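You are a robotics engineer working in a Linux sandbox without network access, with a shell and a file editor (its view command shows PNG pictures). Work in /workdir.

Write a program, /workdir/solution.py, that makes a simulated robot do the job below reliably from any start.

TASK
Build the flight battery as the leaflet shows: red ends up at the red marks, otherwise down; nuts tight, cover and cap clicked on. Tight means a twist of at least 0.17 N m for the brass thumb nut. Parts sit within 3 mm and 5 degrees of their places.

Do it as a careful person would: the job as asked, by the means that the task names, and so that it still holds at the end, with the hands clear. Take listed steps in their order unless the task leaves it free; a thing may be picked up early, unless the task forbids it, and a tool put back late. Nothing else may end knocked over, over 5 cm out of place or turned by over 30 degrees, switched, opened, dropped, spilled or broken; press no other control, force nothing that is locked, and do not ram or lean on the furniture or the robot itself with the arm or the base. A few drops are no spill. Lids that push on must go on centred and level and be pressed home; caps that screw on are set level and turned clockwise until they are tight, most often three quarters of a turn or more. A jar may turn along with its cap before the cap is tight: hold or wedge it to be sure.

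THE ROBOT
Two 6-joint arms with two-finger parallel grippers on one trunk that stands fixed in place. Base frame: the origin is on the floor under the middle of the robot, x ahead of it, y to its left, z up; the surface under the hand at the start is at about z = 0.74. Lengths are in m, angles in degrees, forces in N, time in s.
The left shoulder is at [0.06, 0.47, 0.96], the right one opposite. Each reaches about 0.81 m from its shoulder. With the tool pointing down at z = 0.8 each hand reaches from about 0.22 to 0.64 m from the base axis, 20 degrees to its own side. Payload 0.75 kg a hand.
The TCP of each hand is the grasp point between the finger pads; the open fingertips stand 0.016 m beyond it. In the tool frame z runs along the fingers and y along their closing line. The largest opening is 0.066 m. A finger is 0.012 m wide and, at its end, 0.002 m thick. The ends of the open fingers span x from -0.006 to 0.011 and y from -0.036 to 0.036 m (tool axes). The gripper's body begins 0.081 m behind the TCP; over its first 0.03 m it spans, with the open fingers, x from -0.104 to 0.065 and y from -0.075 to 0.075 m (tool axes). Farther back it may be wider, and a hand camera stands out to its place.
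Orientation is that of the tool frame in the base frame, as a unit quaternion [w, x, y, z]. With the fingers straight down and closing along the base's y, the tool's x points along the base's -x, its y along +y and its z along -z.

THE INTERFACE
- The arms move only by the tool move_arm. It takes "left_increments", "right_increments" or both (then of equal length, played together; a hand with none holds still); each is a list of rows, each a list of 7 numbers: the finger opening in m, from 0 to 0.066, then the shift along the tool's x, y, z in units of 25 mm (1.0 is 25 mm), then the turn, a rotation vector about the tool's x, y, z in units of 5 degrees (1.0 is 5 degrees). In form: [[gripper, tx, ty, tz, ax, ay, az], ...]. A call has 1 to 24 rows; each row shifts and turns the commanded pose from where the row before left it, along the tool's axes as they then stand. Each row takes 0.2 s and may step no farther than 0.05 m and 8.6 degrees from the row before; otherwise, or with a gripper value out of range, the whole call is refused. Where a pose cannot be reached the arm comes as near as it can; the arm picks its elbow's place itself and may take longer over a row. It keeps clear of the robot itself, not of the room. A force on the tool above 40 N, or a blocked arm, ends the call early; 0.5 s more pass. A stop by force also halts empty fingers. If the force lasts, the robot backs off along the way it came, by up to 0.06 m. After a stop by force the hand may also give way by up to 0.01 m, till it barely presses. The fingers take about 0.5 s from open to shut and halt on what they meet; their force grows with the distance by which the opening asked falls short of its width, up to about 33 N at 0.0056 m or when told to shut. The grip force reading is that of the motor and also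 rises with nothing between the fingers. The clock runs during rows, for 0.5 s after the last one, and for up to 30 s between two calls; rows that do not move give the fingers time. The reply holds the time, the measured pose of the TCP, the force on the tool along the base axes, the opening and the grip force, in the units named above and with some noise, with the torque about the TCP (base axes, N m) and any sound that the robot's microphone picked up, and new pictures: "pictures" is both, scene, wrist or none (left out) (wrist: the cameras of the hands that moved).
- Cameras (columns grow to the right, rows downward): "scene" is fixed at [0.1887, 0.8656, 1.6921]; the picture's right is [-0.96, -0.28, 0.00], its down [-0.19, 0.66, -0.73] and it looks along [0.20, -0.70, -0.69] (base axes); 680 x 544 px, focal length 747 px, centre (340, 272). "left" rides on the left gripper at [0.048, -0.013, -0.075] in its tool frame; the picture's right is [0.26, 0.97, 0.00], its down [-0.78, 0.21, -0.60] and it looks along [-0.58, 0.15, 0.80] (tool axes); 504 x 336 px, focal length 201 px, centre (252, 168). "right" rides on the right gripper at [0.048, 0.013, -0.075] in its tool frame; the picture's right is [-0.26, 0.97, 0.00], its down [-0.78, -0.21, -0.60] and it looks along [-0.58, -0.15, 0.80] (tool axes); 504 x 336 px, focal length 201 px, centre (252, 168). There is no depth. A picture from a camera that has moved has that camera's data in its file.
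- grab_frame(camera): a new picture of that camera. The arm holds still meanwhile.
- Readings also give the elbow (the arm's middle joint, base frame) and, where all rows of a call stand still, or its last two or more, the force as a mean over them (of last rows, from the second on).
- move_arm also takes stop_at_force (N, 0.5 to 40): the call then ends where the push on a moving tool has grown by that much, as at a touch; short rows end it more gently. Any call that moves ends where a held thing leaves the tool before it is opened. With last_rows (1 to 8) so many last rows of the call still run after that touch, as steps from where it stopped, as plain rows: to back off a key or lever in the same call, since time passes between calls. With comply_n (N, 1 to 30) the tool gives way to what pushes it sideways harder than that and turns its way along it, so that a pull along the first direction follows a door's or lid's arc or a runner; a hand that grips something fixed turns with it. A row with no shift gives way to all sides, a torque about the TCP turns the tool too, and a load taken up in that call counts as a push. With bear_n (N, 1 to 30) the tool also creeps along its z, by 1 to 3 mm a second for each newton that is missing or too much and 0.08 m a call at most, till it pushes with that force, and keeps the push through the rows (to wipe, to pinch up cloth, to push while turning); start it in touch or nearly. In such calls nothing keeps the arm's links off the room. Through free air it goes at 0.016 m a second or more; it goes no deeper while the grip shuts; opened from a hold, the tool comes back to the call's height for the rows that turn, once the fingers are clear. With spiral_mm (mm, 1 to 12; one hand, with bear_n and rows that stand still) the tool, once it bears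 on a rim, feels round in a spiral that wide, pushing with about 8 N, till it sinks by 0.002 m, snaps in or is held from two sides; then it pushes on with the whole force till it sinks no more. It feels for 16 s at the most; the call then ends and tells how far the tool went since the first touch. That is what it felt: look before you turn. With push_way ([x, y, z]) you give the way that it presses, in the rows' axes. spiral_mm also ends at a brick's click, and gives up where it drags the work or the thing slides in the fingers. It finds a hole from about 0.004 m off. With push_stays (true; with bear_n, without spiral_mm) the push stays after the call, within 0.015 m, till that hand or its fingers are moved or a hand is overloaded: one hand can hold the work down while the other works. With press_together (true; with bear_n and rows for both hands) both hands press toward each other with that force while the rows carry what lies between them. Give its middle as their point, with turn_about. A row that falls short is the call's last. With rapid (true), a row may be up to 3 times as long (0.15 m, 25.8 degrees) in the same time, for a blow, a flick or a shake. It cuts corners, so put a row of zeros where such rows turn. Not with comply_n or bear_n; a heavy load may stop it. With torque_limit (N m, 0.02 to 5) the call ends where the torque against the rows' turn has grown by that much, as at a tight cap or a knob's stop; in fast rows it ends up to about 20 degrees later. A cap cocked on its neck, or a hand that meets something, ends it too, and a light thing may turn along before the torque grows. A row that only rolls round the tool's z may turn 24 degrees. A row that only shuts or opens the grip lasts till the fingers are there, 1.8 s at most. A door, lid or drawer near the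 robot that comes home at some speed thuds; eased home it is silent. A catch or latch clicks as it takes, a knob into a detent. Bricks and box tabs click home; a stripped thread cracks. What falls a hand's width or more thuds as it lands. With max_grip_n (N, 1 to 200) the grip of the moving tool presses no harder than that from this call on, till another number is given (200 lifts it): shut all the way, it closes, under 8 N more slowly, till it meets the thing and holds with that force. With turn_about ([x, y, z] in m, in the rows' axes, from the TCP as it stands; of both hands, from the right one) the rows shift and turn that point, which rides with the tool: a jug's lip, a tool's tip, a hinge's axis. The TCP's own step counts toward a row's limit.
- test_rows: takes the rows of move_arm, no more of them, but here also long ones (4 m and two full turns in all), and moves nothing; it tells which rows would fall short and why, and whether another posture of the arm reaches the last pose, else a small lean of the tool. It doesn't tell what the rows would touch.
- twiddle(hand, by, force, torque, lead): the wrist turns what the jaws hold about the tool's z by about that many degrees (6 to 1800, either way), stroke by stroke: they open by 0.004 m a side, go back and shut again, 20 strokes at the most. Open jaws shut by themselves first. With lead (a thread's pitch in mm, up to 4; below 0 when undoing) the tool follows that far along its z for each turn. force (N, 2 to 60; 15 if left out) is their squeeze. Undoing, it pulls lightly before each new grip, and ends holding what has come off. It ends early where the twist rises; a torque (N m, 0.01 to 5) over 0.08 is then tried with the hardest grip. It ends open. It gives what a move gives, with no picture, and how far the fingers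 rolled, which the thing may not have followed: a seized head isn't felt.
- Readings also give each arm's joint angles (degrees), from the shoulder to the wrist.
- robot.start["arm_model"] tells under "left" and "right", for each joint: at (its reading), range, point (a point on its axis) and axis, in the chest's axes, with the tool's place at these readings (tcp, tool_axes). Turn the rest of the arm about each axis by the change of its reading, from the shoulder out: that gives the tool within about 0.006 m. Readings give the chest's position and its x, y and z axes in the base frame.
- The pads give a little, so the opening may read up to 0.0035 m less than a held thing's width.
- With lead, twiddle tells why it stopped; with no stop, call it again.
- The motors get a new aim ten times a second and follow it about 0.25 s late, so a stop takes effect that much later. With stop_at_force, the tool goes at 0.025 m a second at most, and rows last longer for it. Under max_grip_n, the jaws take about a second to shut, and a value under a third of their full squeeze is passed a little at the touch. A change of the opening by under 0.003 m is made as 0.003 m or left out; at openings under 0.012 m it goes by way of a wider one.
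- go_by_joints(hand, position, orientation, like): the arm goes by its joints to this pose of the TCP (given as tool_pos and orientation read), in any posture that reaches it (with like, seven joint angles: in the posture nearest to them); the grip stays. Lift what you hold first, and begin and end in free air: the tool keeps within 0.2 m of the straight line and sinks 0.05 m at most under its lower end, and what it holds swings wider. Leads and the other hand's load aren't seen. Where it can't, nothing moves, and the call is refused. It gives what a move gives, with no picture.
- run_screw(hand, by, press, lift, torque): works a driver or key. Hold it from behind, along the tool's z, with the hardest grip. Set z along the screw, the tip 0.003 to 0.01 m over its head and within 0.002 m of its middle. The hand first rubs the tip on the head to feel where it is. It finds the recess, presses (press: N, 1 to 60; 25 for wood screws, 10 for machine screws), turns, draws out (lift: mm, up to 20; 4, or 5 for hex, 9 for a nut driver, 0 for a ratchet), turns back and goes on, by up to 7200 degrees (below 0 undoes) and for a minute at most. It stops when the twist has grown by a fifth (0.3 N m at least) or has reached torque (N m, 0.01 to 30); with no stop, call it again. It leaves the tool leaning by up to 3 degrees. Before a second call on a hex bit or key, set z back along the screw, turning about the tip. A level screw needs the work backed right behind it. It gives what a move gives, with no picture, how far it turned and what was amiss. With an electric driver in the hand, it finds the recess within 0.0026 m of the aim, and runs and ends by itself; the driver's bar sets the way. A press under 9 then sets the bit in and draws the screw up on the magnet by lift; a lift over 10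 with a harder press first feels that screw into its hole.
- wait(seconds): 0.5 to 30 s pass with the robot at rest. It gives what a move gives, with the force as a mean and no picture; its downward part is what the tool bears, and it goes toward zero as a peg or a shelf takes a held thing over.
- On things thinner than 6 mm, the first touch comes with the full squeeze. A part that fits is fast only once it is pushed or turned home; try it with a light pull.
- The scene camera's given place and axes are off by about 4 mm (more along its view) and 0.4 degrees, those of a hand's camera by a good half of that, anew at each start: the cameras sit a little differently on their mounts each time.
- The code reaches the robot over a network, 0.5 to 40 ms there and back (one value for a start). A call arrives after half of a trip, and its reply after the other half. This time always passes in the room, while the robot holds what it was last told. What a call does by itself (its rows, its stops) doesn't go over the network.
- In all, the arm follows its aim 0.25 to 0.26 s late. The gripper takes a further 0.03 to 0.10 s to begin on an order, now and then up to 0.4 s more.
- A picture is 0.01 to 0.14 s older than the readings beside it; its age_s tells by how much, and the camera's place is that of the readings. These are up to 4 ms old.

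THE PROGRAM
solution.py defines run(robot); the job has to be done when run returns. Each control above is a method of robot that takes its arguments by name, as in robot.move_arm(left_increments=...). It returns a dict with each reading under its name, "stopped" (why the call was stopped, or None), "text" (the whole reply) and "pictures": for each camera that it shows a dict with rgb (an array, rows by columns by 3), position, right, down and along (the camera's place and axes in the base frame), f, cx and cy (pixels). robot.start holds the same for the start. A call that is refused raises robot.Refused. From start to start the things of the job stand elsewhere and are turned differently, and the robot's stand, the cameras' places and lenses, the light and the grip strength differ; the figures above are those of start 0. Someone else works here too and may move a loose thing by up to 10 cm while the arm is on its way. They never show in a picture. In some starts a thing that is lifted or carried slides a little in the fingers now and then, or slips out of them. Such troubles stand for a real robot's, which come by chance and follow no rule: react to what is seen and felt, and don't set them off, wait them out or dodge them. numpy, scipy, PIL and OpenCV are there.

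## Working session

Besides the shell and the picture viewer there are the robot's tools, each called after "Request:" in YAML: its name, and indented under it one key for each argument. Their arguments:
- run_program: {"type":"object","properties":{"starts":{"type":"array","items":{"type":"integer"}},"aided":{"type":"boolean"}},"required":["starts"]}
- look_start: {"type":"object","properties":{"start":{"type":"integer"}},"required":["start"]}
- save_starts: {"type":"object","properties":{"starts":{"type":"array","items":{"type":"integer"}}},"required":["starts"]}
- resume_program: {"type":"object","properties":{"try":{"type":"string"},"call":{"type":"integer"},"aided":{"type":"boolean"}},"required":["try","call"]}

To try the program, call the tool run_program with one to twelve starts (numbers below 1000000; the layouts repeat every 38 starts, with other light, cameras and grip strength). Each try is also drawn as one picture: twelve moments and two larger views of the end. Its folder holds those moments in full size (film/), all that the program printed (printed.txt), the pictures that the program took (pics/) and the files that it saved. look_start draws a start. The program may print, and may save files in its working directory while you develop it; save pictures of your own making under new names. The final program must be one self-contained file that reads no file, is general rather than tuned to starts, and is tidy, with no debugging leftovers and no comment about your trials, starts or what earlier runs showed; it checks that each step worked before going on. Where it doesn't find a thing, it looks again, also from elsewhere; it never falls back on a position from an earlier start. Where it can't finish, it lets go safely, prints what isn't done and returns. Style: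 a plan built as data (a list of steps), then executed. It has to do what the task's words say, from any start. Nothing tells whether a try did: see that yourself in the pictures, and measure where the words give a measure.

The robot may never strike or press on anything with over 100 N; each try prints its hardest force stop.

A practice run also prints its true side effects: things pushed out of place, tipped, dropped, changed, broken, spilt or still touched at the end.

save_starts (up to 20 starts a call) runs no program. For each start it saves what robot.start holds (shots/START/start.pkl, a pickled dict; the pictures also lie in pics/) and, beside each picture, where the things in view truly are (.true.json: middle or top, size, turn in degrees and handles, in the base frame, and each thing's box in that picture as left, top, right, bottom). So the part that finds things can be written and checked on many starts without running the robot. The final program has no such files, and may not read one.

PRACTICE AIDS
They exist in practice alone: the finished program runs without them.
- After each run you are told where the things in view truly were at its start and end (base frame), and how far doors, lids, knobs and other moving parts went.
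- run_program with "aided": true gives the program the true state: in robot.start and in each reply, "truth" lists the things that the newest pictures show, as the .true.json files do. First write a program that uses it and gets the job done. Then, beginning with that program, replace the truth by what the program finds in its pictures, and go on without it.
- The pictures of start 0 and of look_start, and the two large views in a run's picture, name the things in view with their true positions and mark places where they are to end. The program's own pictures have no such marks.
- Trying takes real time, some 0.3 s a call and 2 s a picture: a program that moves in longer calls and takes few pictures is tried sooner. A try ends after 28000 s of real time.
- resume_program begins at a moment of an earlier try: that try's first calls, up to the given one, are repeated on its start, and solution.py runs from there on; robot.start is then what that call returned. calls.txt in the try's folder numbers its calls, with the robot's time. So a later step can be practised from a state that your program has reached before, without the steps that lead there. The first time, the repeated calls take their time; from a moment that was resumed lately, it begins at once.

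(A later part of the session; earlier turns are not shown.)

Request:
run_program:
  starts: [266,267,268,269,270,271,280,281,283,291,293,296]

```text
start 266: the program ran to its end; ended at 1547 s after 907 calls; force stops 0; side effects: none; picture: runs/067_start266/film.png
truly, at the start (base frame, m): round cell middle [0.47, 0.285, 0.781], turned 112.0 degrees; round cell middle [0.517, 0.304, 0.781], turned 112.0 degrees; round cell middle [0.489, 0.239, 0.781], turned 112.0 degrees; round cell middle [0.536, 0.257, 0.781], turned 112.0 degrees; round cell middle [0.508, 0.192, 0.781], turned 112.0 degrees; round cell middle [0.554, 0.211, 0.781], turned 112.0 degrees; round cell middle [0.527, 0.146, 0.781], turned 112.0 degrees; round cell middle [0.573, 0.165, 0.781], turned 112.0 degrees; link frame middle [0.654, 0.259, 0.748], turned -97.0 degrees; copper link middle [0.441, -0.114, 0.746], turned -103.0 degrees; copper link middle [0.456, -0.213, 0.746], turned -78.0 degrees; copper link middle [0.357, -0.18, 0.746], turned -128.0 degrees; copper link middle [0.404, -0.354, 0.746], turned -99.0 degrees; balance board middle [0.557, -0.256, 0.756], turned -85.0 degrees; brass thumb nut middle [0.487, -0.383, 0.747], turned -71.0 degrees; brass thumb nut middle [0.612, -0.416, 0.747], turned -109.0 degrees
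truly, at the end (base frame, m): battery cover middle [0.574, -0.031, 0.822], turned -90.0 degrees; connector cap middle [0.575, -0.03, 0.87], turned -94.0 degrees; thumb nut middle [0.47, -0.478, 0.749], turned -90.0 degrees; cell holder middle [0.522, 0.225, 0.751], turned -68.0 degrees; thumb nut middle [0.47, -0.535, 0.749], turned -90.0 degrees; thumb nut middle [0.528, -0.478, 0.749], turned -90.0 degrees; thumb nut middle [0.528, -0.535, 0.749], turned -90.0 degrees; stub aerial middle [0.59, -0.475, 0.761], turned -90.0 degrees; nose camera middle [0.586, -0.535, 0.752], turned -90.0 degrees; motor arm middle [0.47, -0.642, 0.754], turned -90.0 degrees; small battery middle [0.655, -0.505, 0.753], turned -90.0 degrees; scrap tray middle [0.655, 0.525, 0.754], turned -90.0 degrees; battery base middle [0.574, -0.031, 0.799], turned -90.0 degrees

start 267: the program ran to its end; ended at 1642 s after 948 calls; force stops 0; side effects: none; picture: runs/067_start267/film.png
truly, at the start (base frame, m): round cell middle [0.399, 0.282, 0.781], turned 128.0 degrees; round cell middle [0.438, 0.313, 0.781], turned 128.0 degrees; round cell middle [0.43, 0.243, 0.781], turned 128.0 degrees; round cell middle [0.469, 0.274, 0.781], turned 128.0 degrees; round cell middle [0.461, 0.203, 0.781], turned 128.0 degrees; round cell middle [0.5, 0.234, 0.781], turned 128.0 degrees; round cell middle [0.492, 0.164, 0.781], turned 128.0 degrees; round cell middle [0.531, 0.195, 0.781], turned 128.0 degrees; link frame middle [0.639, 0.231, 0.748], turned -79.0 degrees; copper link middle [0.476, -0.161, 0.746], turned -74.0 degrees; copper link middle [0.364, -0.182, 0.746], turned -118.0 degrees; copper link middle [0.452, -0.233, 0.746], turned -65.0 degrees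; copper link middle [0.397, -0.318, 0.746], turned -87.0 degrees; balance board middle [0.551, -0.258, 0.756], turned -92.0 degrees; brass thumb nut middle [0.542, -0.418, 0.747], turned -93.0 degrees; brass thumb nut middle [0.738, -0.355, 0.747], turned -52.0 degrees
truly, at the end (base frame, m): battery cover middle [0.575, -0.03, 0.822], turned -90.0 degrees; connector cap middle [0.575, -0.031, 0.87], turned -20.0 degrees; cell holder middle [0.465, 0.239, 0.751], turned -52.0 degrees; thumb nut middle [0.47, -0.478, 0.749], turned -90.0 degrees; thumb nut middle [0.528, -0.478, 0.749], turned -90.0 degrees; thumb nut middle [0.47, -0.535, 0.749], turned -90.0 degrees; thumb nut middle [0.528, -0.535, 0.749], turned -90.0 degrees; stub aerial middle [0.59, -0.475, 0.761], turned -90.0 degrees; nose camera middle [0.586, -0.535, 0.752], turned -90.0 degrees; motor arm middle [0.47, -0.642, 0.754], turned -90.0 degrees; small battery middle [0.655, -0.505, 0.753], turned -90.0 degrees; scrap tray middle [0.655, 0.525, 0.754], turned -90.0 degrees; battery base middle [0.575, -0.03, 0.799], turned -90.0 degrees

start 268: the program ran to its end; ended at 1590 s after 957 calls; force stops 0; side effects: none; picture: runs/067_start268/film.png
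truly, at the start (base frame, m): round cell middle [0.403, 0.189, 0.781], turned 65.0 degrees; round cell middle [0.449, 0.168, 0.781], turned 65.0 degrees; round cell middle [0.382, 0.144, 0.781], turned 65.0 degrees; round cell middle [0.428, 0.123, 0.781], turned 65.0 degrees; round cell middle [0.361, 0.099, 0.781], turned 65.0 degrees; round cell middle [0.407, 0.078, 0.781], turned 65.0 degrees; round cell middle [0.34, 0.053, 0.781], turned 65.0 degrees; round cell middle [0.386, 0.032, 0.781], turned 65.0 degrees; link frame middle [0.559, 0.229, 0.748], turned -72.0 degrees; copper link middle [0.407, -0.064, 0.746], turned -61.0 degrees; copper link middle [0.457, -0.132, 0.746], turned -71.0 degrees; copper link middle [0.431, -0.23, 0.746], turned -69.0 degrees; copper link middle [0.467, -0.278, 0.746], turned -74.0 degrees; balance board middle [0.559, -0.249, 0.756], turned -94.0 degrees; brass thumb nut middle [0.474, -0.384, 0.747], turned -99.0 degrees; brass thumb nut middle [0.541, -0.4, 0.747], turned -98.0 degrees
truly, at the end (base frame, m): battery cover middle [0.575, -0.03, 0.822], turned -90.0 degrees; connector cap middle [0.575, -0.03, 0.87], turned -71.0 degrees; thumb nut middle [0.47, -0.478, 0.749], turned -90.0 degrees; cell holder middle [0.394, 0.111, 0.751], turned -115.0 degrees; thumb nut middle [0.528, -0.478, 0.749], turned -90.0 degrees; thumb nut middle [0.47, -0.535, 0.749], turned -90.0 degrees; thumb nut middle [0.528, -0.535, 0.749], turned -90.0 degrees; stub aerial middle [0.59, -0.475, 0.761], turned -90.0 degrees; nose camera middle [0.587, -0.535, 0.752], turned -90.0 degrees; motor arm middle [0.47, -0.641, 0.754], turned -90.0 degrees; small battery middle [0.655, -0.505, 0.753], turned -90.0 degrees; battery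 base middle [0.575, -0.03, 0.799], turned -90.0 degrees

start 269: the program ran to its end; ended at 1633 s after 908 calls; force stops 0; side effects: none; picture: runs/067_start269/film.png
truly, at the start (base frame, m): round cell middle [0.39, 0.272, 0.781], turned 102.0 degrees; round cell middle [0.439, 0.282, 0.781], turned 102.0 degrees; round cell middle [0.4, 0.223, 0.781], turned 102.0 degrees; round cell middle [0.449, 0.233, 0.781], turned 102.0 degrees; round cell middle [0.411, 0.174, 0.781], turned 102.0 degrees; round cell middle [0.46, 0.184, 0.781], turned 102.0 degrees; round cell middle [0.421, 0.125, 0.781], turned 102.0 degrees; round cell middle [0.47, 0.135, 0.781], turned 102.0 degrees; link frame middle [0.603, 0.268, 0.748], turned -104.0 degrees; copper link middle [0.36, -0.084, 0.746], turned -98.0 degrees; copper link middle [0.383, -0.145, 0.746], turned -103.0 degrees; copper link middle [0.485, -0.185, 0.746], turned -74.0 degrees; copper link middle [0.486, -0.312, 0.746], turned -112.0 degrees; balance board middle [0.571, -0.257, 0.756], turned -88.0 degrees; brass thumb nut middle [0.421, -0.295, 0.747], turned -75.0 degrees; brass thumb nut middle [0.542, -0.415, 0.747], turned -119.0 degrees
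truly, at the end (base frame, m): battery cover middle [0.574, -0.031, 0.822], turned -90.0 degrees; connector cap middle [0.575, -0.031, 0.87], turned 8.0 degrees; cell holder middle [0.43, 0.203, 0.751], turned -78.0 degrees; thumb nut middle [0.47, -0.478, 0.749], turned -90.0 degrees; thumb nut middle [0.528, -0.478, 0.749], turned -90.0 degrees; thumb nut middle [0.47, -0.535, 0.749], turned -90.0 degrees; thumb nut middle [0.528, -0.535, 0.749], turned -90.0 degrees; stub aerial middle [0.59, -0.475, 0.761], turned -90.0 degrees; nose camera middle [0.586, -0.535, 0.752], turned -90.0 degrees; motor arm middle [0.47, -0.642, 0.754], turned -90.0 degrees; small battery middle [0.655, -0.505, 0.753], turned -90.0 degrees; battery base middle [0.574, -0.031, 0.799], turned -90.0 degrees; scrap tray middle [0.655, 0.525, 0.754], turned -90.0 degrees; motor arm middle [0.528, -0.642, 0.754], turned -90.0 degrees

start 270: the program ran to its end; ended at 576 s after 340 calls; force stops 0; side effects: none; picture: runs/067_start270/film.png
truly, at the start (base frame, m): round cell middle [0.424, 0.241, 0.781], turned 61.0 degrees; round cell middle [0.468, 0.217, 0.781], turned 61.0 degrees; round cell middle [0.4, 0.197, 0.781], turned 61.0 degrees; round cell middle [0.444, 0.173, 0.781], turned 61.0 degrees; round cell middle [0.376, 0.153, 0.781], turned 61.0 degrees; round cell middle [0.42, 0.13, 0.781], turned 61.0 degrees; round cell middle [0.352, 0.11, 0.781], turned 61.0 degrees; round cell middle [0.396, 0.086, 0.781], turned 61.0 degrees; link frame middle [0.635, 0.26, 0.748], turned -91.0 degrees; copper link middle [0.425, -0.078, 0.746], turned -95.0 degrees; copper link middle [0.384, -0.121, 0.746], turned -61.0 degrees; copper link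 middle [0.455, -0.222, 0.746], turned -103.0 degrees; copper link middle [0.381, -0.33, 0.746], turned -59.0 degrees; balance board middle [0.548, -0.242, 0.756], turned -91.0 degrees; brass thumb nut middle [0.467, -0.383, 0.747], turned -100.0 degrees; brass thumb nut middle [0.616, -0.375, 0.747], turned -90.0 degrees
truly, at the end (base frame, m): round cell middle [0.587, -0.068, 0.786], turned 150.0 degrees; round cell middle [0.587, -0.018, 0.786], turned 170.0 degrees; round cell middle [0.562, -0.068, 0.786], turned 146.0 degrees; round cell middle [0.587, -0.043, 0.786], turned -42.0 degrees; round cell middle [0.563, -0.043, 0.786], turned -54.0 degrees; link frame middle [0.544, 0.274, 0.748], turned -55.0 degrees; copper link middle [0.425, -0.078, 0.746], turned -95.0 degrees; copper link middle [0.384, -0.121, 0.746], turned -61.0 degrees; copper link middle [0.455, -0.222, 0.746], turned -103.0 degrees; copper link middle [0.381, -0.33, 0.746], turned -59.0 degrees; balance board middle [0.548, -0.242, 0.756], turned -91.0 degrees; brass thumb nut middle [0.467, -0.383, 0.747], turned -100.0 degrees; brass thumb nut middle [0.616, -0.375, 0.747], turned -90.0 degrees; battery cover middle [0.649, -0.242, 0.78], turned -98.0 degrees; connector cap middle [0.695, -0.385, 0.747], turned -108.0 degrees; cell holder middle [0.41, 0.163, 0.751], turned -119.0 degrees
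link frame: the frame is not where it was
link frame: the frame is not seen in the hand
link frame: no grip suits the frame
link frame: no grip suits the frame
link frame: no grip suits the frame
link frame: no grip suits the frame
Not done: link frame, copper link 1, copper link 2, copper link 3, copper link 4, balance board, left thumb nut, right thumb nut, running the right nut down, tightening the left nut, tightening the right nut, cover, clicking the cover on, cap, clicking the cap on, clearing the hands

start 271: the program ran to its end; ended at 1601 s after 929 calls; force stops 0; side effects: none; picture: runs/067_start271/film.png
truly, at the start (base frame, m): round cell middle [0.514, 0.332, 0.781], turned 73.0 degrees; round cell middle [0.561, 0.317, 0.781], turned 73.0 degrees; round cell middle [0.499, 0.284, 0.781], turned 73.0 degrees; round cell middle [0.547, 0.269, 0.781], turned 73.0 degrees; round cell middle [0.485, 0.236, 0.781], turned 73.0 degrees; round cell middle [0.533, 0.221, 0.781], turned 73.0 degrees; round cell middle [0.471, 0.188, 0.781], turned 73.0 degrees; round cell middle [0.518, 0.173, 0.781], turned 73.0 degrees; link frame middle [0.665, 0.219, 0.748], turned -90.0 degrees; copper link middle [0.432, -0.147, 0.746], turned -69.0 degrees; copper link middle [0.445, -0.233, 0.746], turned -93.0 degrees; copper link middle [0.382, -0.285, 0.746], turned -115.0 degrees; copper link middle [0.352, -0.226, 0.746], turned -88.0 degrees; balance board middle [0.552, -0.264, 0.756], turned -93.0 degrees; brass thumb nut middle [0.429, -0.374, 0.747], turned -96.0 degrees; brass thumb nut middle [0.493, -0.381, 0.747], turned -108.0 degrees
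truly, at the end (base frame, m): battery cover middle [0.574, -0.03, 0.822], turned -90.0 degrees; connector cap middle [0.575, -0.03, 0.87], turned -104.0 degrees; thumb nut middle [0.47, -0.478, 0.749], turned -90.0 degrees; cell holder middle [0.516, 0.253, 0.751], turned -107.0 degrees; thumb nut middle [0.528, -0.478, 0.749], turned -90.0 degrees; thumb nut middle [0.47, -0.535, 0.749], turned -90.0 degrees; thumb nut middle [0.528, -0.535, 0.749], turned -90.0 degrees; stub aerial middle [0.59, -0.475, 0.761], turned -90.0 degrees; nose camera middle [0.587, -0.535, 0.752], turned -90.0 degrees; motor arm middle [0.47, -0.641, 0.754], turned -90.0 degrees; small battery middle [0.655, -0.505, 0.753], turned -90.0 degrees; battery base middle [0.574, -0.03, 0.799], turned -90.0 degrees; scrap tray middle [0.655, 0.525, 0.754], turned -90.0 degrees

start 280: the program ran to its end; ended at 1537 s after 900 calls; force stops 0; side effects: none; picture: runs/067_start280/film.png
truly, at the start (base frame, m): round cell middle [0.357, 0.187, 0.781], turned 100.0 degrees; round cell middle [0.406, 0.195, 0.781], turned 100.0 degrees; round cell middle [0.365, 0.138, 0.781], turned 100.0 degrees; round cell middle [0.415, 0.146, 0.781], turned 100.0 degrees; round cell middle [0.374, 0.088, 0.781], turned 100.0 degrees; round cell middle [0.423, 0.097, 0.781], turned 100.0 degrees; round cell middle [0.382, 0.039, 0.781], turned 100.0 degrees; round cell middle [0.431, 0.047, 0.781], turned 100.0 degrees; link frame middle [0.533, 0.193, 0.748], turned -69.0 degrees; copper link middle [0.395, -0.059, 0.746], turned -108.0 degrees; copper link middle [0.404, -0.174, 0.746], turned -73.0 degrees; copper link middle [0.448, -0.219, 0.746], turned -76.0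 degrees; copper link middle [0.475, -0.344, 0.746], turned -78.0 degrees; balance board middle [0.56, -0.245, 0.756], turned -90.0 degrees; brass thumb nut middle [0.508, -0.411, 0.747], turned -92.0 degrees; brass thumb nut middle [0.562, -0.406, 0.747], turned -97.0 degrees
truly, at the end (base frame, m): battery cover middle [0.575, -0.03, 0.822], turned -90.0 degrees; connector cap middle [0.575, -0.031, 0.869], turned -47.0 degrees; thumb nut middle [0.47, -0.478, 0.749], turned -90.0 degrees; cell holder middle [0.394, 0.117, 0.751], turned -80.0 degrees; thumb nut middle [0.528, -0.478, 0.749], turned -90.0 degrees; thumb nut middle [0.47, -0.535, 0.749], turned -90.0 degrees; thumb nut middle [0.528, -0.535, 0.749], turned -90.0 degrees; stub aerial middle [0.59, -0.475, 0.761], turned -90.0 degrees; nose camera middle [0.587, -0.535, 0.752], turned -90.0 degrees; motor arm middle [0.47, -0.641, 0.754], turned -90.0 degrees; small battery middle [0.655, -0.505, 0.753], turned -90.0 degrees; scrap tray middle [0.655, 0.525, 0.754], turned -90.0 degrees; battery base middle [0.575, -0.03, 0.799], turned -90.0 degrees; motor arm middle [0.528, -0.641, 0.754], turned -90.0 degrees

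start 281: the program ran to its end; ended at 1704 s after 954 calls; force stops 0; side effects: none; picture: runs/067_start281/film.png
truly, at the start (base frame, m): round cell middle [0.368, 0.235, 0.781], turned 99.0 degrees; round cell middle [0.417, 0.243, 0.781], turned 99.0 degrees; round cell middle [0.375, 0.186, 0.781], turned 99.0 degrees; round cell middle [0.424, 0.193, 0.781], turned 99.0 degrees; round cell middle [0.383, 0.136, 0.781], turned 99.0 degrees; round cell middle [0.432, 0.144, 0.781], turned 99.0 degrees; round cell middle [0.39, 0.087, 0.781], turned 99.0 degrees; round cell middle [0.44, 0.094, 0.781], turned 99.0 degrees; link frame middle [0.584, 0.258, 0.748], turned -124.0 degrees; copper link middle [0.472, -0.097, 0.746], turned -68.0 degrees; copper link middle [0.42, -0.183, 0.746], turned -69.0 degrees; copper link middle [0.343, -0.179, 0.746], turned -60.0 degrees; copper link middle [0.389, -0.262, 0.746], turned -116.0 degrees; balance board middle [0.55, -0.251, 0.756], turned -95.0 degrees; brass thumb nut middle [0.567, -0.419, 0.747], turned -104.0 degrees; brass thumb nut middle [0.547, -0.366, 0.747], turned -91.0 degrees
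truly, at the end (base frame, m): battery cover middle [0.574, -0.03, 0.822], turned -90.0 degrees; connector cap middle [0.575, -0.029, 0.87], turned -135.0 degrees; cell holder middle [0.404, 0.165, 0.751], turned -81.0 degrees; thumb nut middle [0.47, -0.478, 0.749], turned -90.0 degrees; thumb nut middle [0.528, -0.478, 0.749], turned -90.0 degrees; thumb nut middle [0.47, -0.535, 0.749], turned -90.0 degrees; thumb nut middle [0.528, -0.535, 0.749], turned -90.0 degrees; stub aerial middle [0.59, -0.475, 0.761], turned -90.0 degrees; nose camera middle [0.586, -0.535, 0.752], turned -90.0 degrees; motor arm middle [0.47, -0.642, 0.754], turned -90.0 degrees; small battery middle [0.655, -0.505, 0.753], turned -90.0 degrees; battery base middle [0.574, -0.03, 0.799], turned -90.0 degrees; scrap tray middle [0.655, 0.525, 0.754], turned -90.0 degrees
copper link 3: the link is not where it was

start 283: the program ran to its end; ended at 1639 s after 932 calls; force stops 0; side effects: none; picture: runs/067_start283/film.png
truly, at the start (base frame, m): round cell middle [0.426, 0.24, 0.781], turned 55.0 degrees; round cell middle [0.467, 0.211, 0.781], turned 55.0 degrees; round cell middle [0.397, 0.199, 0.781], turned 55.0 degrees; round cell middle [0.438, 0.17, 0.781], turned 55.0 degrees; round cell middle [0.368, 0.158, 0.781], turned 55.0 degrees; round cell middle [0.409, 0.129, 0.781], turned 55.0 degrees; round cell middle [0.339, 0.117, 0.781], turned 55.0 degrees; round cell middle [0.38, 0.088, 0.781], turned 55.0 degrees; link frame middle [0.641, 0.194, 0.748], turned -99.0 degrees; copper link middle [0.419, -0.091, 0.746], turned -65.0 degrees; copper link middle [0.363, -0.165, 0.746], turned -114.0 degrees; copper link middle [0.421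, -0.29, 0.746], turned -86.0 degrees; copper link middle [0.48, -0.312, 0.746], turned -51.0 degrees; balance board middle [0.558, -0.254, 0.756], turned -98.0 degrees; brass thumb nut middle [0.542, -0.367, 0.747], turned -118.0 degrees; brass thumb nut middle [0.562, -0.412, 0.747], turned -90.0 degrees
truly, at the end (base frame, m): battery cover middle [0.575, -0.031, 0.822], turned -90.0 degrees; connector cap middle [0.575, -0.03, 0.87], turned -37.0 degrees; cell holder middle [0.403, 0.164, 0.751], turned -125.0 degrees; thumb nut middle [0.47, -0.478, 0.749], turned -90.0 degrees; thumb nut middle [0.47, -0.535, 0.749], turned -90.0 degrees; thumb nut middle [0.528, -0.478, 0.749], turned -90.0 degrees; thumb nut middle [0.528, -0.535, 0.749], turned -90.0 degrees; stub aerial middle [0.59, -0.475, 0.761], turned -90.0 degrees; nose camera middle [0.586, -0.535, 0.752], turned -90.0 degrees; motor arm middle [0.47, -0.642, 0.754], turned -90.0 degrees; small battery middle [0.655, -0.505, 0.753], turned -90.0 degrees; scrap tray middle [0.655, 0.525, 0.754], turned -90.0 degrees; battery base middle [0.575, -0.031, 0.799], turned -90.0 degrees

start 291: the program ran to its end; ended at 1587 s after 916 calls; force stops 0; side effects: none; picture: runs/067_start291/film.png
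truly, at the start (base frame, m): round cell middle [0.367, 0.225, 0.781], turned 95.0 degrees; round cell middle [0.417, 0.229, 0.781], turned 95.0 degrees; round cell middle [0.371, 0.175, 0.781], turned 95.0 degrees; round cell middle [0.421, 0.179, 0.781], turned 95.0 degrees; round cell middle [0.375, 0.125, 0.781], turned 95.0 degrees; round cell middle [0.425, 0.129, 0.781], turned 95.0 degrees; round cell middle [0.379, 0.076, 0.781], turned 95.0 degrees; round cell middle [0.429, 0.08, 0.781], turned 95.0 degrees; link frame middle [0.627, 0.252, 0.748], turned -124.0 degrees; copper link middle [0.371, -0.09, 0.746], turned -114.0 degrees; copper link middle [0.41, -0.233, 0.746], turned -102.0 degrees; copper link middle [0.466, -0.173, 0.746], turned -112.0 degrees; copper link middle [0.359, -0.294, 0.746], turned -116.0 degrees; balance board middle [0.56, -0.245, 0.756], turned -90.0 degrees; brass thumb nut middle [0.539, -0.398, 0.747], turned -84.0 degrees; brass thumb nut middle [0.7, -0.269, 0.747], turned -58.0 degrees
truly, at the end (base frame, m): battery cover middle [0.575, -0.03, 0.822], turned -90.0 degrees; connector cap middle [0.575, -0.03, 0.87], turned -104.0 degrees; cell holder middle [0.398, 0.152, 0.751], turned -85.0 degrees; thumb nut middle [0.47, -0.478, 0.749], turned -90.0 degrees; thumb nut middle [0.528, -0.478, 0.749], turned -90.0 degrees; thumb nut middle [0.47, -0.535, 0.749], turned -90.0 degrees; thumb nut middle [0.528, -0.535, 0.749], turned -90.0 degrees; stub aerial middle [0.59, -0.475, 0.761], turned -90.0 degrees; nose camera middle [0.587, -0.535, 0.752], turned -90.0 degrees; motor arm middle [0.47, -0.641, 0.754], turned -90.0 degrees; small battery middle [0.655, -0.505, 0.753], turned -90.0 degrees; scrap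 tray middle [0.655, 0.525, 0.754], turned -90.0 degrees; battery base middle [0.575, -0.03, 0.799], turned -90.0 degrees; motor arm middle [0.528, -0.641, 0.754], turned -90.0 degrees

start 293: the program ran to its end; ended at 1738 s after 984 calls; force stops 0; side effects: none; picture: runs/067_start293/film.png
truly, at the start (base frame, m): round cell middle [0.339, 0.189, 0.781], turned 116.0 degrees; round cell middle [0.384, 0.212, 0.781], turned 116.0 degrees; round cell middle [0.361, 0.145, 0.781], turned 116.0 degrees; round cell middle [0.406, 0.167, 0.781], turned 116.0 degrees; round cell middle [0.384, 0.1, 0.781], turned 116.0 degrees; round cell middle [0.428, 0.122, 0.781], turned 116.0 degrees; round cell middle [0.406, 0.055, 0.781], turned 116.0 degrees; round cell middle [0.45, 0.077, 0.781], turned 116.0 degrees; link frame middle [0.611, 0.221, 0.748], turned -79.0 degrees; copper link middle [0.423, -0.177, 0.746], turned -97.0 degrees; copper link middle [0.393, -0.235, 0.746], turned -59.0 degrees; copper link middle [0.471, -0.287, 0.746], turned -114.0 degrees; copper link middle [0.372, -0.326, 0.746], turned -116.0 degrees; balance board middle [0.552, -0.242, 0.756], turned -94.0 degrees; brass thumb nut middle [0.55, -0.41, 0.747], turned -110.0 degrees; brass thumb nut middle [0.605, -0.409, 0.747], turned -67.0 degrees
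truly, at the end (base frame, m): battery cover middle [0.575, -0.031, 0.822], turned -90.0 degrees; connector cap middle [0.576, -0.03, 0.869], turned -81.0 degrees; thumb nut middle [0.47, -0.478, 0.749], turned -90.0 degrees; cell holder middle [0.395, 0.133, 0.751], turned -64.0 degrees; thumb nut middle [0.47, -0.535, 0.749], turned -90.0 degrees; thumb nut middle [0.528, -0.478, 0.749], turned -90.0 degrees; thumb nut middle [0.528, -0.535, 0.749], turned -90.0 degrees; stub aerial middle [0.59, -0.475, 0.761], turned -90.0 degrees; nose camera middle [0.586, -0.535, 0.752], turned -90.0 degrees; motor arm middle [0.47, -0.642, 0.754], turned -90.0 degrees; small battery middle [0.655, -0.505, 0.753], turned -90.0 degrees; battery base middle [0.575, -0.031, 0.799], turned -90.0 degrees

start 296: the program ran to its end; ended at 1672 s after 948 calls; force stops 0; side effects: none; picture: runs/067_start296/film.png
truly, at the start (base frame, m): round cell middle [0.391, 0.289, 0.781], turned 94.0 degrees; round cell middle [0.441, 0.293, 0.781], turned 94.0 degrees; round cell middle [0.395, 0.239, 0.781], turned 94.0 degrees; round cell middle [0.444, 0.243, 0.781], turned 94.0 degrees; round cell middle [0.398, 0.189, 0.781], turned 94.0 degrees; round cell middle [0.448, 0.193, 0.781], turned 94.0 degrees; round cell middle [0.402, 0.14, 0.781], turned 94.0 degrees; round cell middle [0.451, 0.143, 0.781], turned 94.0 degrees; link frame middle [0.611, 0.254, 0.748], turned -96.0 degrees; copper link middle [0.379, -0.159, 0.746], turned -70.0 degrees; copper link middle [0.519, -0.214, 0.746], turned -113.0 degrees; copper link middle [0.438, -0.181, 0.746], turned -84.0 degrees; copper link middle [0.355, -0.279, 0.746], turned -110.0 degrees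; balance board middle [0.591, -0.233, 0.756], turned -91.0 degrees; brass thumb nut middle [0.534, -0.415, 0.747], turned -53.0 degrees; brass thumb nut middle [0.588, -0.38, 0.747], turned -75.0 degrees
truly, at the end (base frame, m): battery cover middle [0.575, -0.031, 0.822], turned -90.0 degrees; connector cap middle [0.575, -0.03, 0.87], turned -58.0 degrees; cell holder middle [0.421, 0.216, 0.751], turned -86.0 degrees; thumb nut middle [0.47, -0.478, 0.749], turned -90.0 degrees; thumb nut middle [0.528, -0.478, 0.749], turned -90.0 degrees; thumb nut middle [0.47, -0.535, 0.749], turned -90.0 degrees; thumb nut middle [0.528, -0.535, 0.749], turned -90.0 degrees; stub aerial middle [0.59, -0.475, 0.761], turned -90.0 degrees; nose camera middle [0.586, -0.535, 0.752], turned -90.0 degrees; motor arm middle [0.47, -0.642, 0.754], turned -90.0 degrees; small battery middle [0.655, -0.505, 0.753], turned -90.0 degrees; battery base middle [0.575, -0.031, 0.799], turned -90.0 degrees
copper link 1: the link is not where it was
```

```bash
cd /workdir && ls && cmp solution.py v/final_067.py && wc -l solution.py src/*.py && ls -d */067_* 2>/dev/null | head -20; cat inside.py; cat inside2.py
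```

```text
__pycache__
bench.py
build.sh
cases
check.py
deck.py
deck2.py
deck3.py
deck4.py
dev_head.py
drop1.py
drop2.py
drop3.py
drop4.py
e.py
ex.py
final.py
full.py
head.py
inside.py
inside2.py
insp.py
jam1.py
jobs.py
lib
linkfit.py
miss.py
moved.py
moved1.py
moved2.py
near.py
nuts.py
p1.py
pics
planall.py
probe.py
rackfit.py
runs
short0.py
shots
slid2.py
slides.py
slips.py
solution.py
src
src_034
src_039
src_040
src_042
src_044
src_045
src_047
src_049
src_051
src_053
src_057
src_060
src_067
start0
stat_lower.py
t.py
t1.py
t10.py
t11.py
t12.py
t13.py
t14.py
t15.py
t16.py
t17.py
t18.py
t19.py
t2.py
t20.py
t21.py
t22.py
t23.py
t24.py
t25.py
t26.py
t27.py
t3.py
t4.py
t5.py
t6.py
t7.py
t8.py
t9.py
tail.py
tools_m.py
tr.py
upics.py
v
worst.py
  2061 solution.py
   227 src/a_geo.py
   123 src/b_parts.py
   253 src/c_view.py
   133 src/d_arm.py
   216 src/e_world.py
   226 src/f_motion.py
   253 src/g_look.py
   366 src/h_hand.py
   294 src/i_jobs.py
  4152 total
runs/067_start266
runs/067_start267
runs/067_start268
runs/067_start269
runs/067_start270
runs/067_start271
runs/067_start280
runs/067_start281
runs/067_start283
runs/067_start291
runs/067_start293
runs/067_start296
"""Crops of the pack after the cells, after the links and after the nuts, from unaided tries."""
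import sys,json,itertools,numpy as np,cv2
from upics import table,sheet
def crop(p,point,half,label):
    c=json.load(open(p[:-4]+'.json')); d=np.array(point)-c['position']; z=d@c['along']
    u=np.array([c['cx']+c['f']*(d@c['right'])/z,c['cy']+c['f']*(d@c['down'])/z]); h=int(c['f']*half/z)
    im=np.pad(cv2.imread(p),((300,300),(300,300),(0,0))); x,y=(u+300).astype(int)
    im=cv2.resize(im[y-h:y+h,x-h:x+h],(212,212),interpolation=cv2.INTER_CUBIC)[::-1,::-1]
    im=np.ascontiguousarray((255*(im/255)**.7).astype('u1')); cv2.putText(im,label,(3,13),0,.45,(0,255,255)); return im
ims=[]
for run in sys.argv[1:]:
    T,_,_=table(run); ns=sorted(T); side={n:T[n].split('_')[-1][:-4] for n in ns}
    paired={n for n in ns if (n+1 in T and side[n+1]!=side[n]) or (n-1 in T and side[n-1]!=side[n])}
    pos={n:json.load(open(T[n][:-4]+'.json'))['position'] for n in ns}
    groups=[list(g) for k,g in itertools.groupby([n for n in ns if n>min(paired)],key=lambda n:n in paired) if not k]
    def low(g,s): return len([n for n in g if side[n]==s])>=3 and min(pos[n][2] for n in g if side[n]==s)<.875
    lefts=[g for g in groups if low(g,'left')]; frame=lefts[7]
    rights=[g for g in groups if g[0]>frame[-1] and low(g,'right')]
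    def before(n,s): return max(m for m in paired if m<n and side[m]==s)
    long=max(groups,key=len)
    gauge=[n for n in long if side[n]=='right' and np.hypot(pos[n][0]-.575,pos[n][1]+.093)<.115 and pos[n][2]>.9]
    k=max(n for n in gauge if n<long[-3])
    ims+=[crop(T[before(frame[0],'right')],(.575,-.03,.797),.075,run[9:]+' cells'),
          crop(T[before(rights[4][0],'left')],(.575,-.03,.82),.075,'links'),
          crop(T[before(min(n for n in paired if n>long[-1])+2,'left')],(.575,-.03,.835),.095,'nuts')]
sheet(ims,6)
"""The pack as the watching hand sees it while the board and the cover come down (unaided tries)."""
import sys,json,itertools,numpy as np,cv2
from upics import table,sheet
exec(open('inside.py').read().split('ims=[]')[0].split('from upics import table,sheet')[1])
def faces(p,point):
    c=json.load(open(p[:-4]+'.json')); d=np.array(point)-c['position']; z=d@c['along']
    return 0.05<z<.3 and abs(d@c['right'])/z<.8 and -.75<(d@c['down'])/z<.3
ims=[]
for run in sys.argv[1:]:
    T,_,_=table(run); ns=sorted(T); side={n:T[n].split('_')[-1][:-4] for n in ns}
    paired={n for n in ns if (n+1 in T and side[n+1]!=side[n]) or (n-1 in T and side[n-1]!=side[n])}
    groups=[list(g) for k,g in itertools.groupby([n for n in ns if n>min(paired)],key=lambda n:n in paired) if not k]
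    long=max(groups,key=len)
    after=[n for n in ns if n>long[-1] and side[n]=='left' and faces(T[n],(.575,-.03,.82))]
    ims.append(crop(T[after[0]],(.575,-.03,.835),.095,run[9:]+' %d'%after[0]))
    before=[n for n in ns if n<long[0] and side[n]=='left' and faces(T[n],(.575,-.03,.82))]
    for n in (before[-20],before[-17],before[-14],before[-11],before[-1]): ims.append(crop(T[n],(.575,-.03,.825),.085,str(n)))
sheet(ims,6)
```

```bash
cd /workdir && cat src/h_hand.py
```

```text
# ------------------------------------------------------ taking and placing

# Where a part is gripped: the places along its length (best first), the height of the fingertips, its width there,
# the opening on the way in, and the bearings that the tool may have in the part's axes.
Grip = collections.namedtuple("Grip", "places tip width opening bearings")
ANY = range(-180, 180, 12)
GRIPS = {
    "cell": Grip([0], 55, 21, 36, ANY),
    "frame": Grip([63], 6, 16, 30, ANY),
    "link": Grip([0], 6, 11.8, 27, (0, 180)),
    "board": Grip([0], 13.5, 18, 32, ANY),
    "nut": Grip([0], 5, 25, 40, ANY),
    "cover": Grip([-20, -30, -45, -60], 58, 58, 66, (90,)),
    "cap": Grip([0], 4, 24.5, 40, ANY),
}
FAIR, RETREAT = 0.06, 32.0
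ROUND = ("cell", "nut", "cap")
LEANS = (*range(10, 51, 5), 53, 55, 57, 59)


def holding(y, tip, azimuth, lean, skew=0.0, short=0.0):
    """Pose of the tool in the axes of a part, with the fingertips at this place and height, or short of it."""
    R = leaning(azimuth, lean) @ about(0, rad(skew))
    pads = np.array([0, y, tip + 6 * np.sin(rad(abs(lean))) + 4 * np.cos(rad(lean))])
    return pose(pads - short * about(2, rad(azimuth)) @ X - R @ PAD, R)


def steep(T):
    """Whether the tool points down steeply enough for the hand's body to clear a level top."""
    return T[2, 2] < -np.cos(rad(LEANS[-1] + 1)) and T[2, 0] < np.sin(rad(37))


def on_rim(kind, hold):
    """The stance of a fallen part on its rim, with this hold on its upper side."""
    return tumbled(kind, 90) @ flat(0, 0, 0, -deg(np.arctan2(hold[1, 2], hold[0, 2])))


class Handler(Watcher):
    """Takes parts up and brings them over their places."""

    def merit(self, arm, T, opening, rise, *ignored):
        """How good a pose of the tool is for gripping or letting go: below 0 it will not do."""
        comfort = min(ease(arm, T), ease(arm, shifted(T, rise * Z)))
        if comfort < 0:
            return comfort - 1
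        room = self.room(arm, T, opening, (*ignored, self.other(arm)), 6.0)
        return min(comfort, (room - 0.5) / 5) + 0.2 * comfort - 0.1 * abs(arm.joints_for(T)[3])

    def plan(self, arm, thing, start, target, rise):
        """The merit of the grip that suits both ends best, the tool in the part's axes, and the part at its target."""
        grip, options = GRIPS[family(thing.kind)], []
        bare, hand = [Body(thing.kind, thing.shape, np.eye(4))], hand_shape(grip.opening)
        for y, lean in itertools.product(grip.places, LEANS):
            holds = [holding(y, grip.tip, azimuth, lean) for azimuth in grip.bearings]
            puts = [self.merit(arm, target @ G, grip.width + 7, rise, thing) for G in holds]
            if max(puts) < 0:
                continue
            takes = [self.merit(arm, start @ G, grip.opening, 35, thing) for G in holds]
            k = np.argmax(takes if family(thing.kind) in ROUND else np.minimum(takes, puts))
            j = np.argmax(puts) if family(thing.kind) in ROUND else k
            if clearance(Body("hand", hand, holds[k]), bare) > 1:
                merit, cost = min(takes[k], puts[j]), lean / 100 + abs(y - grip.places[0]) / 35
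                options.append((merit + 0.3 * (takes[k] + puts[j]) - cost + 9 * (merit > FAIR), merit,
                                holds[k], target @ holds[j] @ inverse(holds[k])))
        return max(options, key=lambda option: option[0], default=(0, -1, None, None))[1:]

    def confirm(self, arm, thing):
        """Makes sure by a new picture that a part still lies where it was seen."""
        view = self.picture(arm)
        for size in (2, 6, 0):
            if self.world.sight(view, thing, 0.55) is not False:
                break
            self.world.loosen(thing, spread((size, size, size / 3), (0.05, 0.05, size)))
        else:
            self.note("gone", thing.kind, arm.view.share, arm.view.surprise)
            self.world.forget(thing)
            raise Trouble(f"the {thing.kind} is not where it was")
        if family(thing.kind) == "cell" and self.end_up(view, thing) not in (thing.kind, None):
            thing.become(self.end_up(view, thing))
            raise Trouble("the cell stands the other way up")
        self.world.mind_cover(view)
        if "cover" in self.missing():
            raise Trouble("the cover is not where it was")

    def straddle(self, arm, thing, hold):
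        """Lowers the open fingers round a part where the pictures show it."""
        def goal(rise):
            return shifted(thing.T @ hold, rise * Z)

        top = apply(thing.T, thing.shape.points)[:, 2].max() - lowest(Body("hand", arm.shape, goal(0))) + 2
        if self.crowded(arm, [goal(0), goal(top + 30)]):
            self.park(self.other(arm))
        self.travel(arm, goal(top + 20))
        self.world.loosen(thing, spread((2, 2, 0.1), (0.05, 0.05, 3)))
        self.confirm(arm, thing)
        self.note("seen", arm.view.share, thing.T[:3, 3])
        for _ in range(3):
            self.glide(arm, goal(top + 6))
            self.confirm(arm, thing)
            self.settle(arm, goal(top - 4), PAD, spread((1.4, 1.4, 1), 3), above=True)
            self.dip(arm, (arm.T - goal(max(top - 9, 1)))[2, 3])
            self.note("dipped", (arm.T - goal(top))[:3, 3])
            if (arm.T - goal(max(top - 4, 4)))[2, 3] < 0:
                self.glide(arm, goal(0), 4)
                self.settle(arm, goal(0), PAD, spread((1.4, 1.4, 2), 3))
                if (arm.T - goal(0))[2, 3] < 4:
                    return
        self.glide(arm, goal(top + 20))
        raise Trouble(f"the fingers do not get round the {thing.kind}")

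    def take(self, arm, thing, hold, lift=25.0):
        """Grips a part and lifts it."""
        grip = GRIPS[family(thing.kind)]
        self.set_grip(arm, grip.opening)
        self.straddle(arm, thing, hold)
        self.world.sight(self.picture(arm), thing)
        self.note("at grip", arm.view.share, twist_between(thing.T @ hold, arm.T))
        self.set_grip(arm, 0)
        self.note("shut", arm.opening, twist_between(thing.T @ hold, arm.T))
        if not -4.5 < arm.opening - grip.width < 3:
            self.set_grip(arm, grip.opening)
            self.glide(arm, shifted(arm.T, 30 * Z), 6)
            self.world.forget(thing)
            raise Trouble(f"the fingers missed the {thing.kind}")
        self.attach(arm, thing, apply(hold, PAD))
        self.glide(arm, shifted(arm.T, lift * Z), 6)

    def attach(self, arm, thing, spot):
        """The shut fingers centre a spot of a part between them, and square the part up."""
        T = inverse(arm.T) @ thing.T
        point = apply(T, spot)
        if GRIPS[family(thing.kind)].bearings is ANY:
            twist = np.cross(T[:3, 2], unit(T[:3, 2] * (1, 0, 1)))
        else:
            face = max(T[:3, :2].T, key=lambda axis: abs(axis[1]))
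            twist = np.cross(face, Y) * np.sign(face[1])
        T = pose(point * (1, 0, 1), turn(twist)) @ pose(-point) @ T
        self.world.put(thing, T, spread((0.8, 0.5, 0.8), 1.5 + deg(np.abs(twist)) / 2), arm, point)
        arm.held, thing.taken = thing, T

    def watch(self, arm, marks, slide=0.0):
        """Finds the held part, which may have slid in the fingers, and the things that it is to fit."""
        world, thing = self.world, arm.held
        views = [self.picture(eye) for eye in (arm, self.other(arm))]
        for view, mark in itertools.product(views, marks):
            world.sight(view, mark)
            self.note("watch", view.arm.side, mark.kind, view.share, end="; ")
        for size in (slide, 2.5, 5):
            world.loosen(thing, spread((0.3 + size, 0.3, 0.3 + size), (0.6, 0.6 + 2 * size, 0.6)), PAD)
            before = thing.rest  # dev
            seen = [world.sight(view, thing, 0.55) for view in views]
            self.note(thing.kind, size, seen, *[v.share for v in views], twist_between(before, thing.rest)[:3], deg(twist_between(before, thing.rest)[3:]))
            if any(seen):
                return
        raise Trouble(f"the {thing.kind} is not seen in the hand")

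    def hover(self, arm, entry, point, marks, allowed):
        """Lines the held part up just over entry(), where it enters its place. Tells whether it got there."""
        thing = arm.held

        def goal():
            T = entry() @ inverse(thing.rest)
            if deg(norm(twist_between(thing.taken, thing.rest)[3:])) > (20 if ease(arm, T) > 0.05 else 5):
                raise Trouble(f"the {thing.kind} has turned in the fingers")
            return T

        self.watch(arm, marks, 1.0)
        height = (apply(thing.T, point) - apply(entry(), point))[2]
        if height > 14 or deg(norm(twist_between(arm.T, goal())[3:])) > 6:
            rises = np.linspace(max(height - 11, 0), 0, 4)[1:]
            self.follow(arm, [arm.over(shifted(goal(), rise * Z), 11) for rise in rises])
            self.watch(arm, marks)
        self.settle(arm, goal(), apply(thing.rest, point), allowed, above=True)
        return (arm.T - goal())[2, 3] < 20

    def stir(self, arm, point, middle, radius, swing=0.0):
        """Takes a point of the tool round a level spiral with the wrist joints alone, and then to its middle.

        Meanwhile the tool swings to and fro about the upright by up to swing degrees.
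        """
        here = apply(arm.T, point)
        J = arm.jacobian(here)[[0, 1, 5], 3:]
        angles = np.linspace(0, 4 * np.pi, 15)[1:]
        size = radius * np.minimum(1, 0.3 + angles / angles[-1])
        path = np.c_[size * np.cos(angles), size * np.sin(angles), rad(swing) * np.sin(angles / 2)]
        changes = np.linalg.solve(J, (np.vstack([path, 0 * Z]) + (middle - here) * (1, 1, 0)).T).T
        return self.command(arm, [arm.aim + np.r_[0, 0, 0, change] for change in changes])

    def feel(self, arm, entry, point, depth, swing=0.0):
        """Lowers the held part lightly, and stirs it till its point has sunk that deep.

        Gives the number of tries that this took, or 0 if it has not sunk.
        """
        thing = arm.held

        def height():
            return (apply(thing.T, point) - apply(entry(), point))[2]

        self.dip(arm, height() + depth + 2.5)
        for tries, radius in enumerate((1.5, 2.5, 3.5, 0), 1):
            self.note("feel", apply(inverse(entry()) @ thing.T, point) - point, deg(twist_between(entry(), thing.T)[3:]))
            if height() < -depth:
                return tries
            if radius:
                self.stir(arm, apply(thing.rest, point), apply(entry(), point), radius / (1 + swing), swing * radius)
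        return 0

    def insert(self, arm, entry, release, fit, marks):
        """Gets the held part into its place and down to release(); where it sticks, it is lifted and lined up anew."""
        thing, lead = arm.held, fit.points[0]

        def off():
            return apply(thing.T, fit.points) - apply(entry(), fit.points)

        for _ in range(8):
            if not self.hover(arm, entry, lead, marks, fit.allowed):
                for rise in (off()[0, 2] + 6, 24):
                    self.glide(arm, shifted(entry() @ inverse(thing.rest), fit.aside + rise * Z), 4)
                continue
            tries = 1
            for stage in fit.stages:
                tries = tries and tries * self.feel(arm, entry, lead, *stage)
            if tries > 1 or tries and len(fit.points) > 1:
                self.watch(arm, marks, 1.0)
            self.note("depths", tries, off().ravel())
            sunk = tries and off()[:, 2].max() < min(0.5 * off()[0, 2], -0.5)
            if not sunk or norm(off()[:, :2], axis=1).max() > 5:
                self.dip(arm, off()[0, 2] - 12)
            elif self.lower(arm, release()) < 3.2:
                return
            else:
                self.glide(arm, shifted(arm.T, (12 - off()[0, 2]) * Z), 4)
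        raise Trouble(f"the {thing.kind} does not go into its place")

    def lower(self, arm, target):
        """Takes the held part down to a pose in short steps, as far as it goes freely. Gives the height left."""
        thing, stirred = arm.held, False
        goal = target @ inverse(thing.rest)
        for _ in range(16):
            left = (arm.T - goal)[2, 3]
            if left < 1.2:
                break
            self.glide(arm, shifted(goal, max(left - 8, -1) * Z), 3)
            self.note("lower", apply(inverse(target), arm.held.T[:3, 3]), deg(twist_between(target, arm.held.T)[3:]))
            if left - (arm.T - goal)[2, 3] < 1:
                if stirred or (arm.T - goal)[2, 3] < 3:
                    break
                stirred = self.stir(arm, thing.rest[:3, 3], target[:3, 3], 2.0, 1.0)
        return (arm.T - goal)[2, 3]

    def let_go(self, arm, T, doubt):
        """Opens the fingers, and draws them up and away from the part, which is then taken to lie at T."""
        thing, arm.held = arm.held, None
        grip = GRIPS[family(thing.kind)]
        self.set_grip(arm, grip.width + 9)
        self.world.put(thing, T, doubt)
        self.glide(arm, shifted(arm.T, RETREAT * Z), 6)

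    def free_spots(self, arm, thing, hold):
        """Poses on the table, the nearest first, at which a hand can leave a part well clear of the others.

        A nut or cap that cannot be set upright from this hold is left on its rim.
        """
        others, yaw = self.world.bodies(thing, *self.arms), yaw_of(thing.T)
        turns = range(-180, 180, 30) if family(thing.kind) in ROUND else (0, -15, 15, -35, 35)
        upright = steep(hold) or thing.kind not in FALLEN
        stance = np.eye(4) if upright else on_rim(thing.kind, hold)
        places = itertools.product(range(370, 620, 30), range(-360, 331, 30))
        for x, y in sorted(places, key=lambda place: norm(place - thing.T[:2, 3])):
            for T in (flat(x, y, TABLE, yaw + more) @ stance for more in turns):
                if (ease(arm, T @ hold) > 0.4 and clearance(Body(thing.kind, thing.shape, T), others, 30) >= 30
                        and self.merit(arm, T @ hold, GRIPS[family(thing.kind)].opening, 35, thing) > 0.4):
                    yield T
                    if family(thing.kind) in ROUND and upright:
                        break

    def set_down(self, arm, spot, height=20.0):
        """Leaves the held part on the table."""
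        self.travel(arm, shifted(spot, height * Z) @ inverse(arm.held.rest))
        self.lower(arm, spot)
        self.let_go(arm, spot, spread((4, 4, 0.2), (0.1, 0.1, 6)))

    def unload(self, arm):
        """Leaves the held part anywhere on the table: as it sits in the fingers now, or else as it was taken."""
        thing = arm.held
        self.glide(arm, self.raised(arm, arm.T, 880), stop_at_force=35)
        for rest in (thing.rest, thing.taken):
            thing.rest = rest
            for spot in itertools.islice(self.free_spots(arm, thing, inverse(rest)), 4):
                with contextlib.suppress(Trouble):
                    self.set_down(arm, spot)
                if not arm.held:
                    return
        raise Trouble(f"there is no place to leave the {thing.kind}")

    def any_grip(self, thing, *ignored):
        """The merit, the hand and the hold of the best grip that either hand has on a part where it lies."""
        grip = GRIPS[family(thing.kind)]
        skews = range(-15, 16, 3) if thing.kind == "cover" else [0]
        shorts = (0, 4) if thing.kind in ("nut", "cap") else [0]
        leans, options = (-20, -10, 0) + LEANS, []
        for arm, azimuth, lean, skew, short in itertools.product(self.arms, grip.bearings, leans, skews, shorts):
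            if grip.bearings is ANY:
                azimuth += bearing(arm, thing.T[:3, 3]) - yaw_of(thing.T)
            hold = holding(grip.places[-1], grip.tip, azimuth, lean, skew, short)
            merit = self.merit(arm, thing.T @ hold, grip.opening, 35, thing, *ignored)
            options.append((merit, arm, hold, (abs(skew) + short) / 10 + abs(lean) / 100 + (lean <= 0)))
        return max(options, key=lambda option: min(option[0], 0.5) + (9 - option[3]) * (option[0] > 0.2))[:3]

    def shift(self, thing, suits):
        """Moves a part to the nearest free spot on the table that suits."""
        merit, arm, hold = self.any_grip(thing)
        self.note("fetch", thing.kind, arm.side, merit)
        spot = next(filter(suits, itertools.islice(self.free_spots(arm, thing, hold), 120)), None)
        if spot is None or merit < 0:
            raise Trouble(f"no grip suits the {thing.kind}")
        self.note("to", spot[:3, 3], yaw_of(spot))
        self.take(arm, thing, hold, 8)
        self.watch(arm, [], 1.0)
        self.set_down(arm, spot, 8)

    def uncover(self, thing):
        """Moves aside the loose part that keeps the hands from this one."""
        loose = [t for t in self.world.things if t.kind in LOOSE and not t.placed and t is not thing]
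        for other in sorted(loose, key=lambda t: clearance(t, [thing], 200))[:3]:
            merit, _, hold = self.any_grip(thing, other)
            if merit > FAIR and self.any_grip(other)[0] > FAIR:
                hands = [Body("hand", hand_shape(66), shifted(thing.T @ hold, z * Z)) for z in (0, 50)]
                return self.shift(other, lambda spot: clearance(Body(other.kind, other.shape, spot), hands, 25) >= 25)

    def fallen_holds(self, arm, thing, T):
        """The holds that a hand has on a fallen part at T: first those that can set it upright, then by merit."""
        point, options = apply(T, 9.5 * Z), []
        point[2] = max(point[2], TABLE + 9.5)
        heading = deg(np.arctan2(T[1, 2], T[0, 2]))
        for side, lean in itertools.product(ANY if tilt_of(T) > 170 else (0, 180), range(-35, 56, 5)):
            R = leaning(heading + side, lean)
            hold = inverse(T) @ pose(point - R @ PAD, R)
            if steep(hold) or steep(on_rim(thing.kind, hold) @ hold):
                options.append((steep(hold), self.merit(arm, T @ hold, GRIPS[thing.kind].opening, 35, thing), hold))
        options.sort(key=lambda option: option[:2], reverse=True)
        return [hold for _, merit, hold in options if merit > 0.15]

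    def turn_over(self, thing):
        """Sets a fallen part upright or, if no grip allows that, on its rim such that the next grip will."""
        arm = self.right
        for hold in self.fallen_holds(arm, thing, thing.T):
            for spot in itertools.islice(self.free_spots(arm, thing, hold), 200):
                if steep(hold) or any(map(steep, self.fallen_holds(arm, thing, spot))):
                    self.note("turn over", deg(np.arccos(-hold[2, 2])), (thing.T @ hold)[:3, 2], spot[:3, 3], (spot @ hold)[:3, 2])
                    self.take(arm, thing, hold)
                    self.watch(arm, [], 1.0)
                    return self.set_down(arm, spot)
        raise Trouble(f"no grip suits the fallen {thing.kind}")

    def upend(self, thing):
        """Turns a fallen part till it is seen to stand upright."""
        for _ in range(4):
            thing = self.examine(thing)
            if tilt_of(thing.T) < 20:
                thing.shape = SHAPES[thing.kind]
                return
            self.turn_over(thing)
        raise Trouble(f"the {thing.kind} does not stand upright")
```

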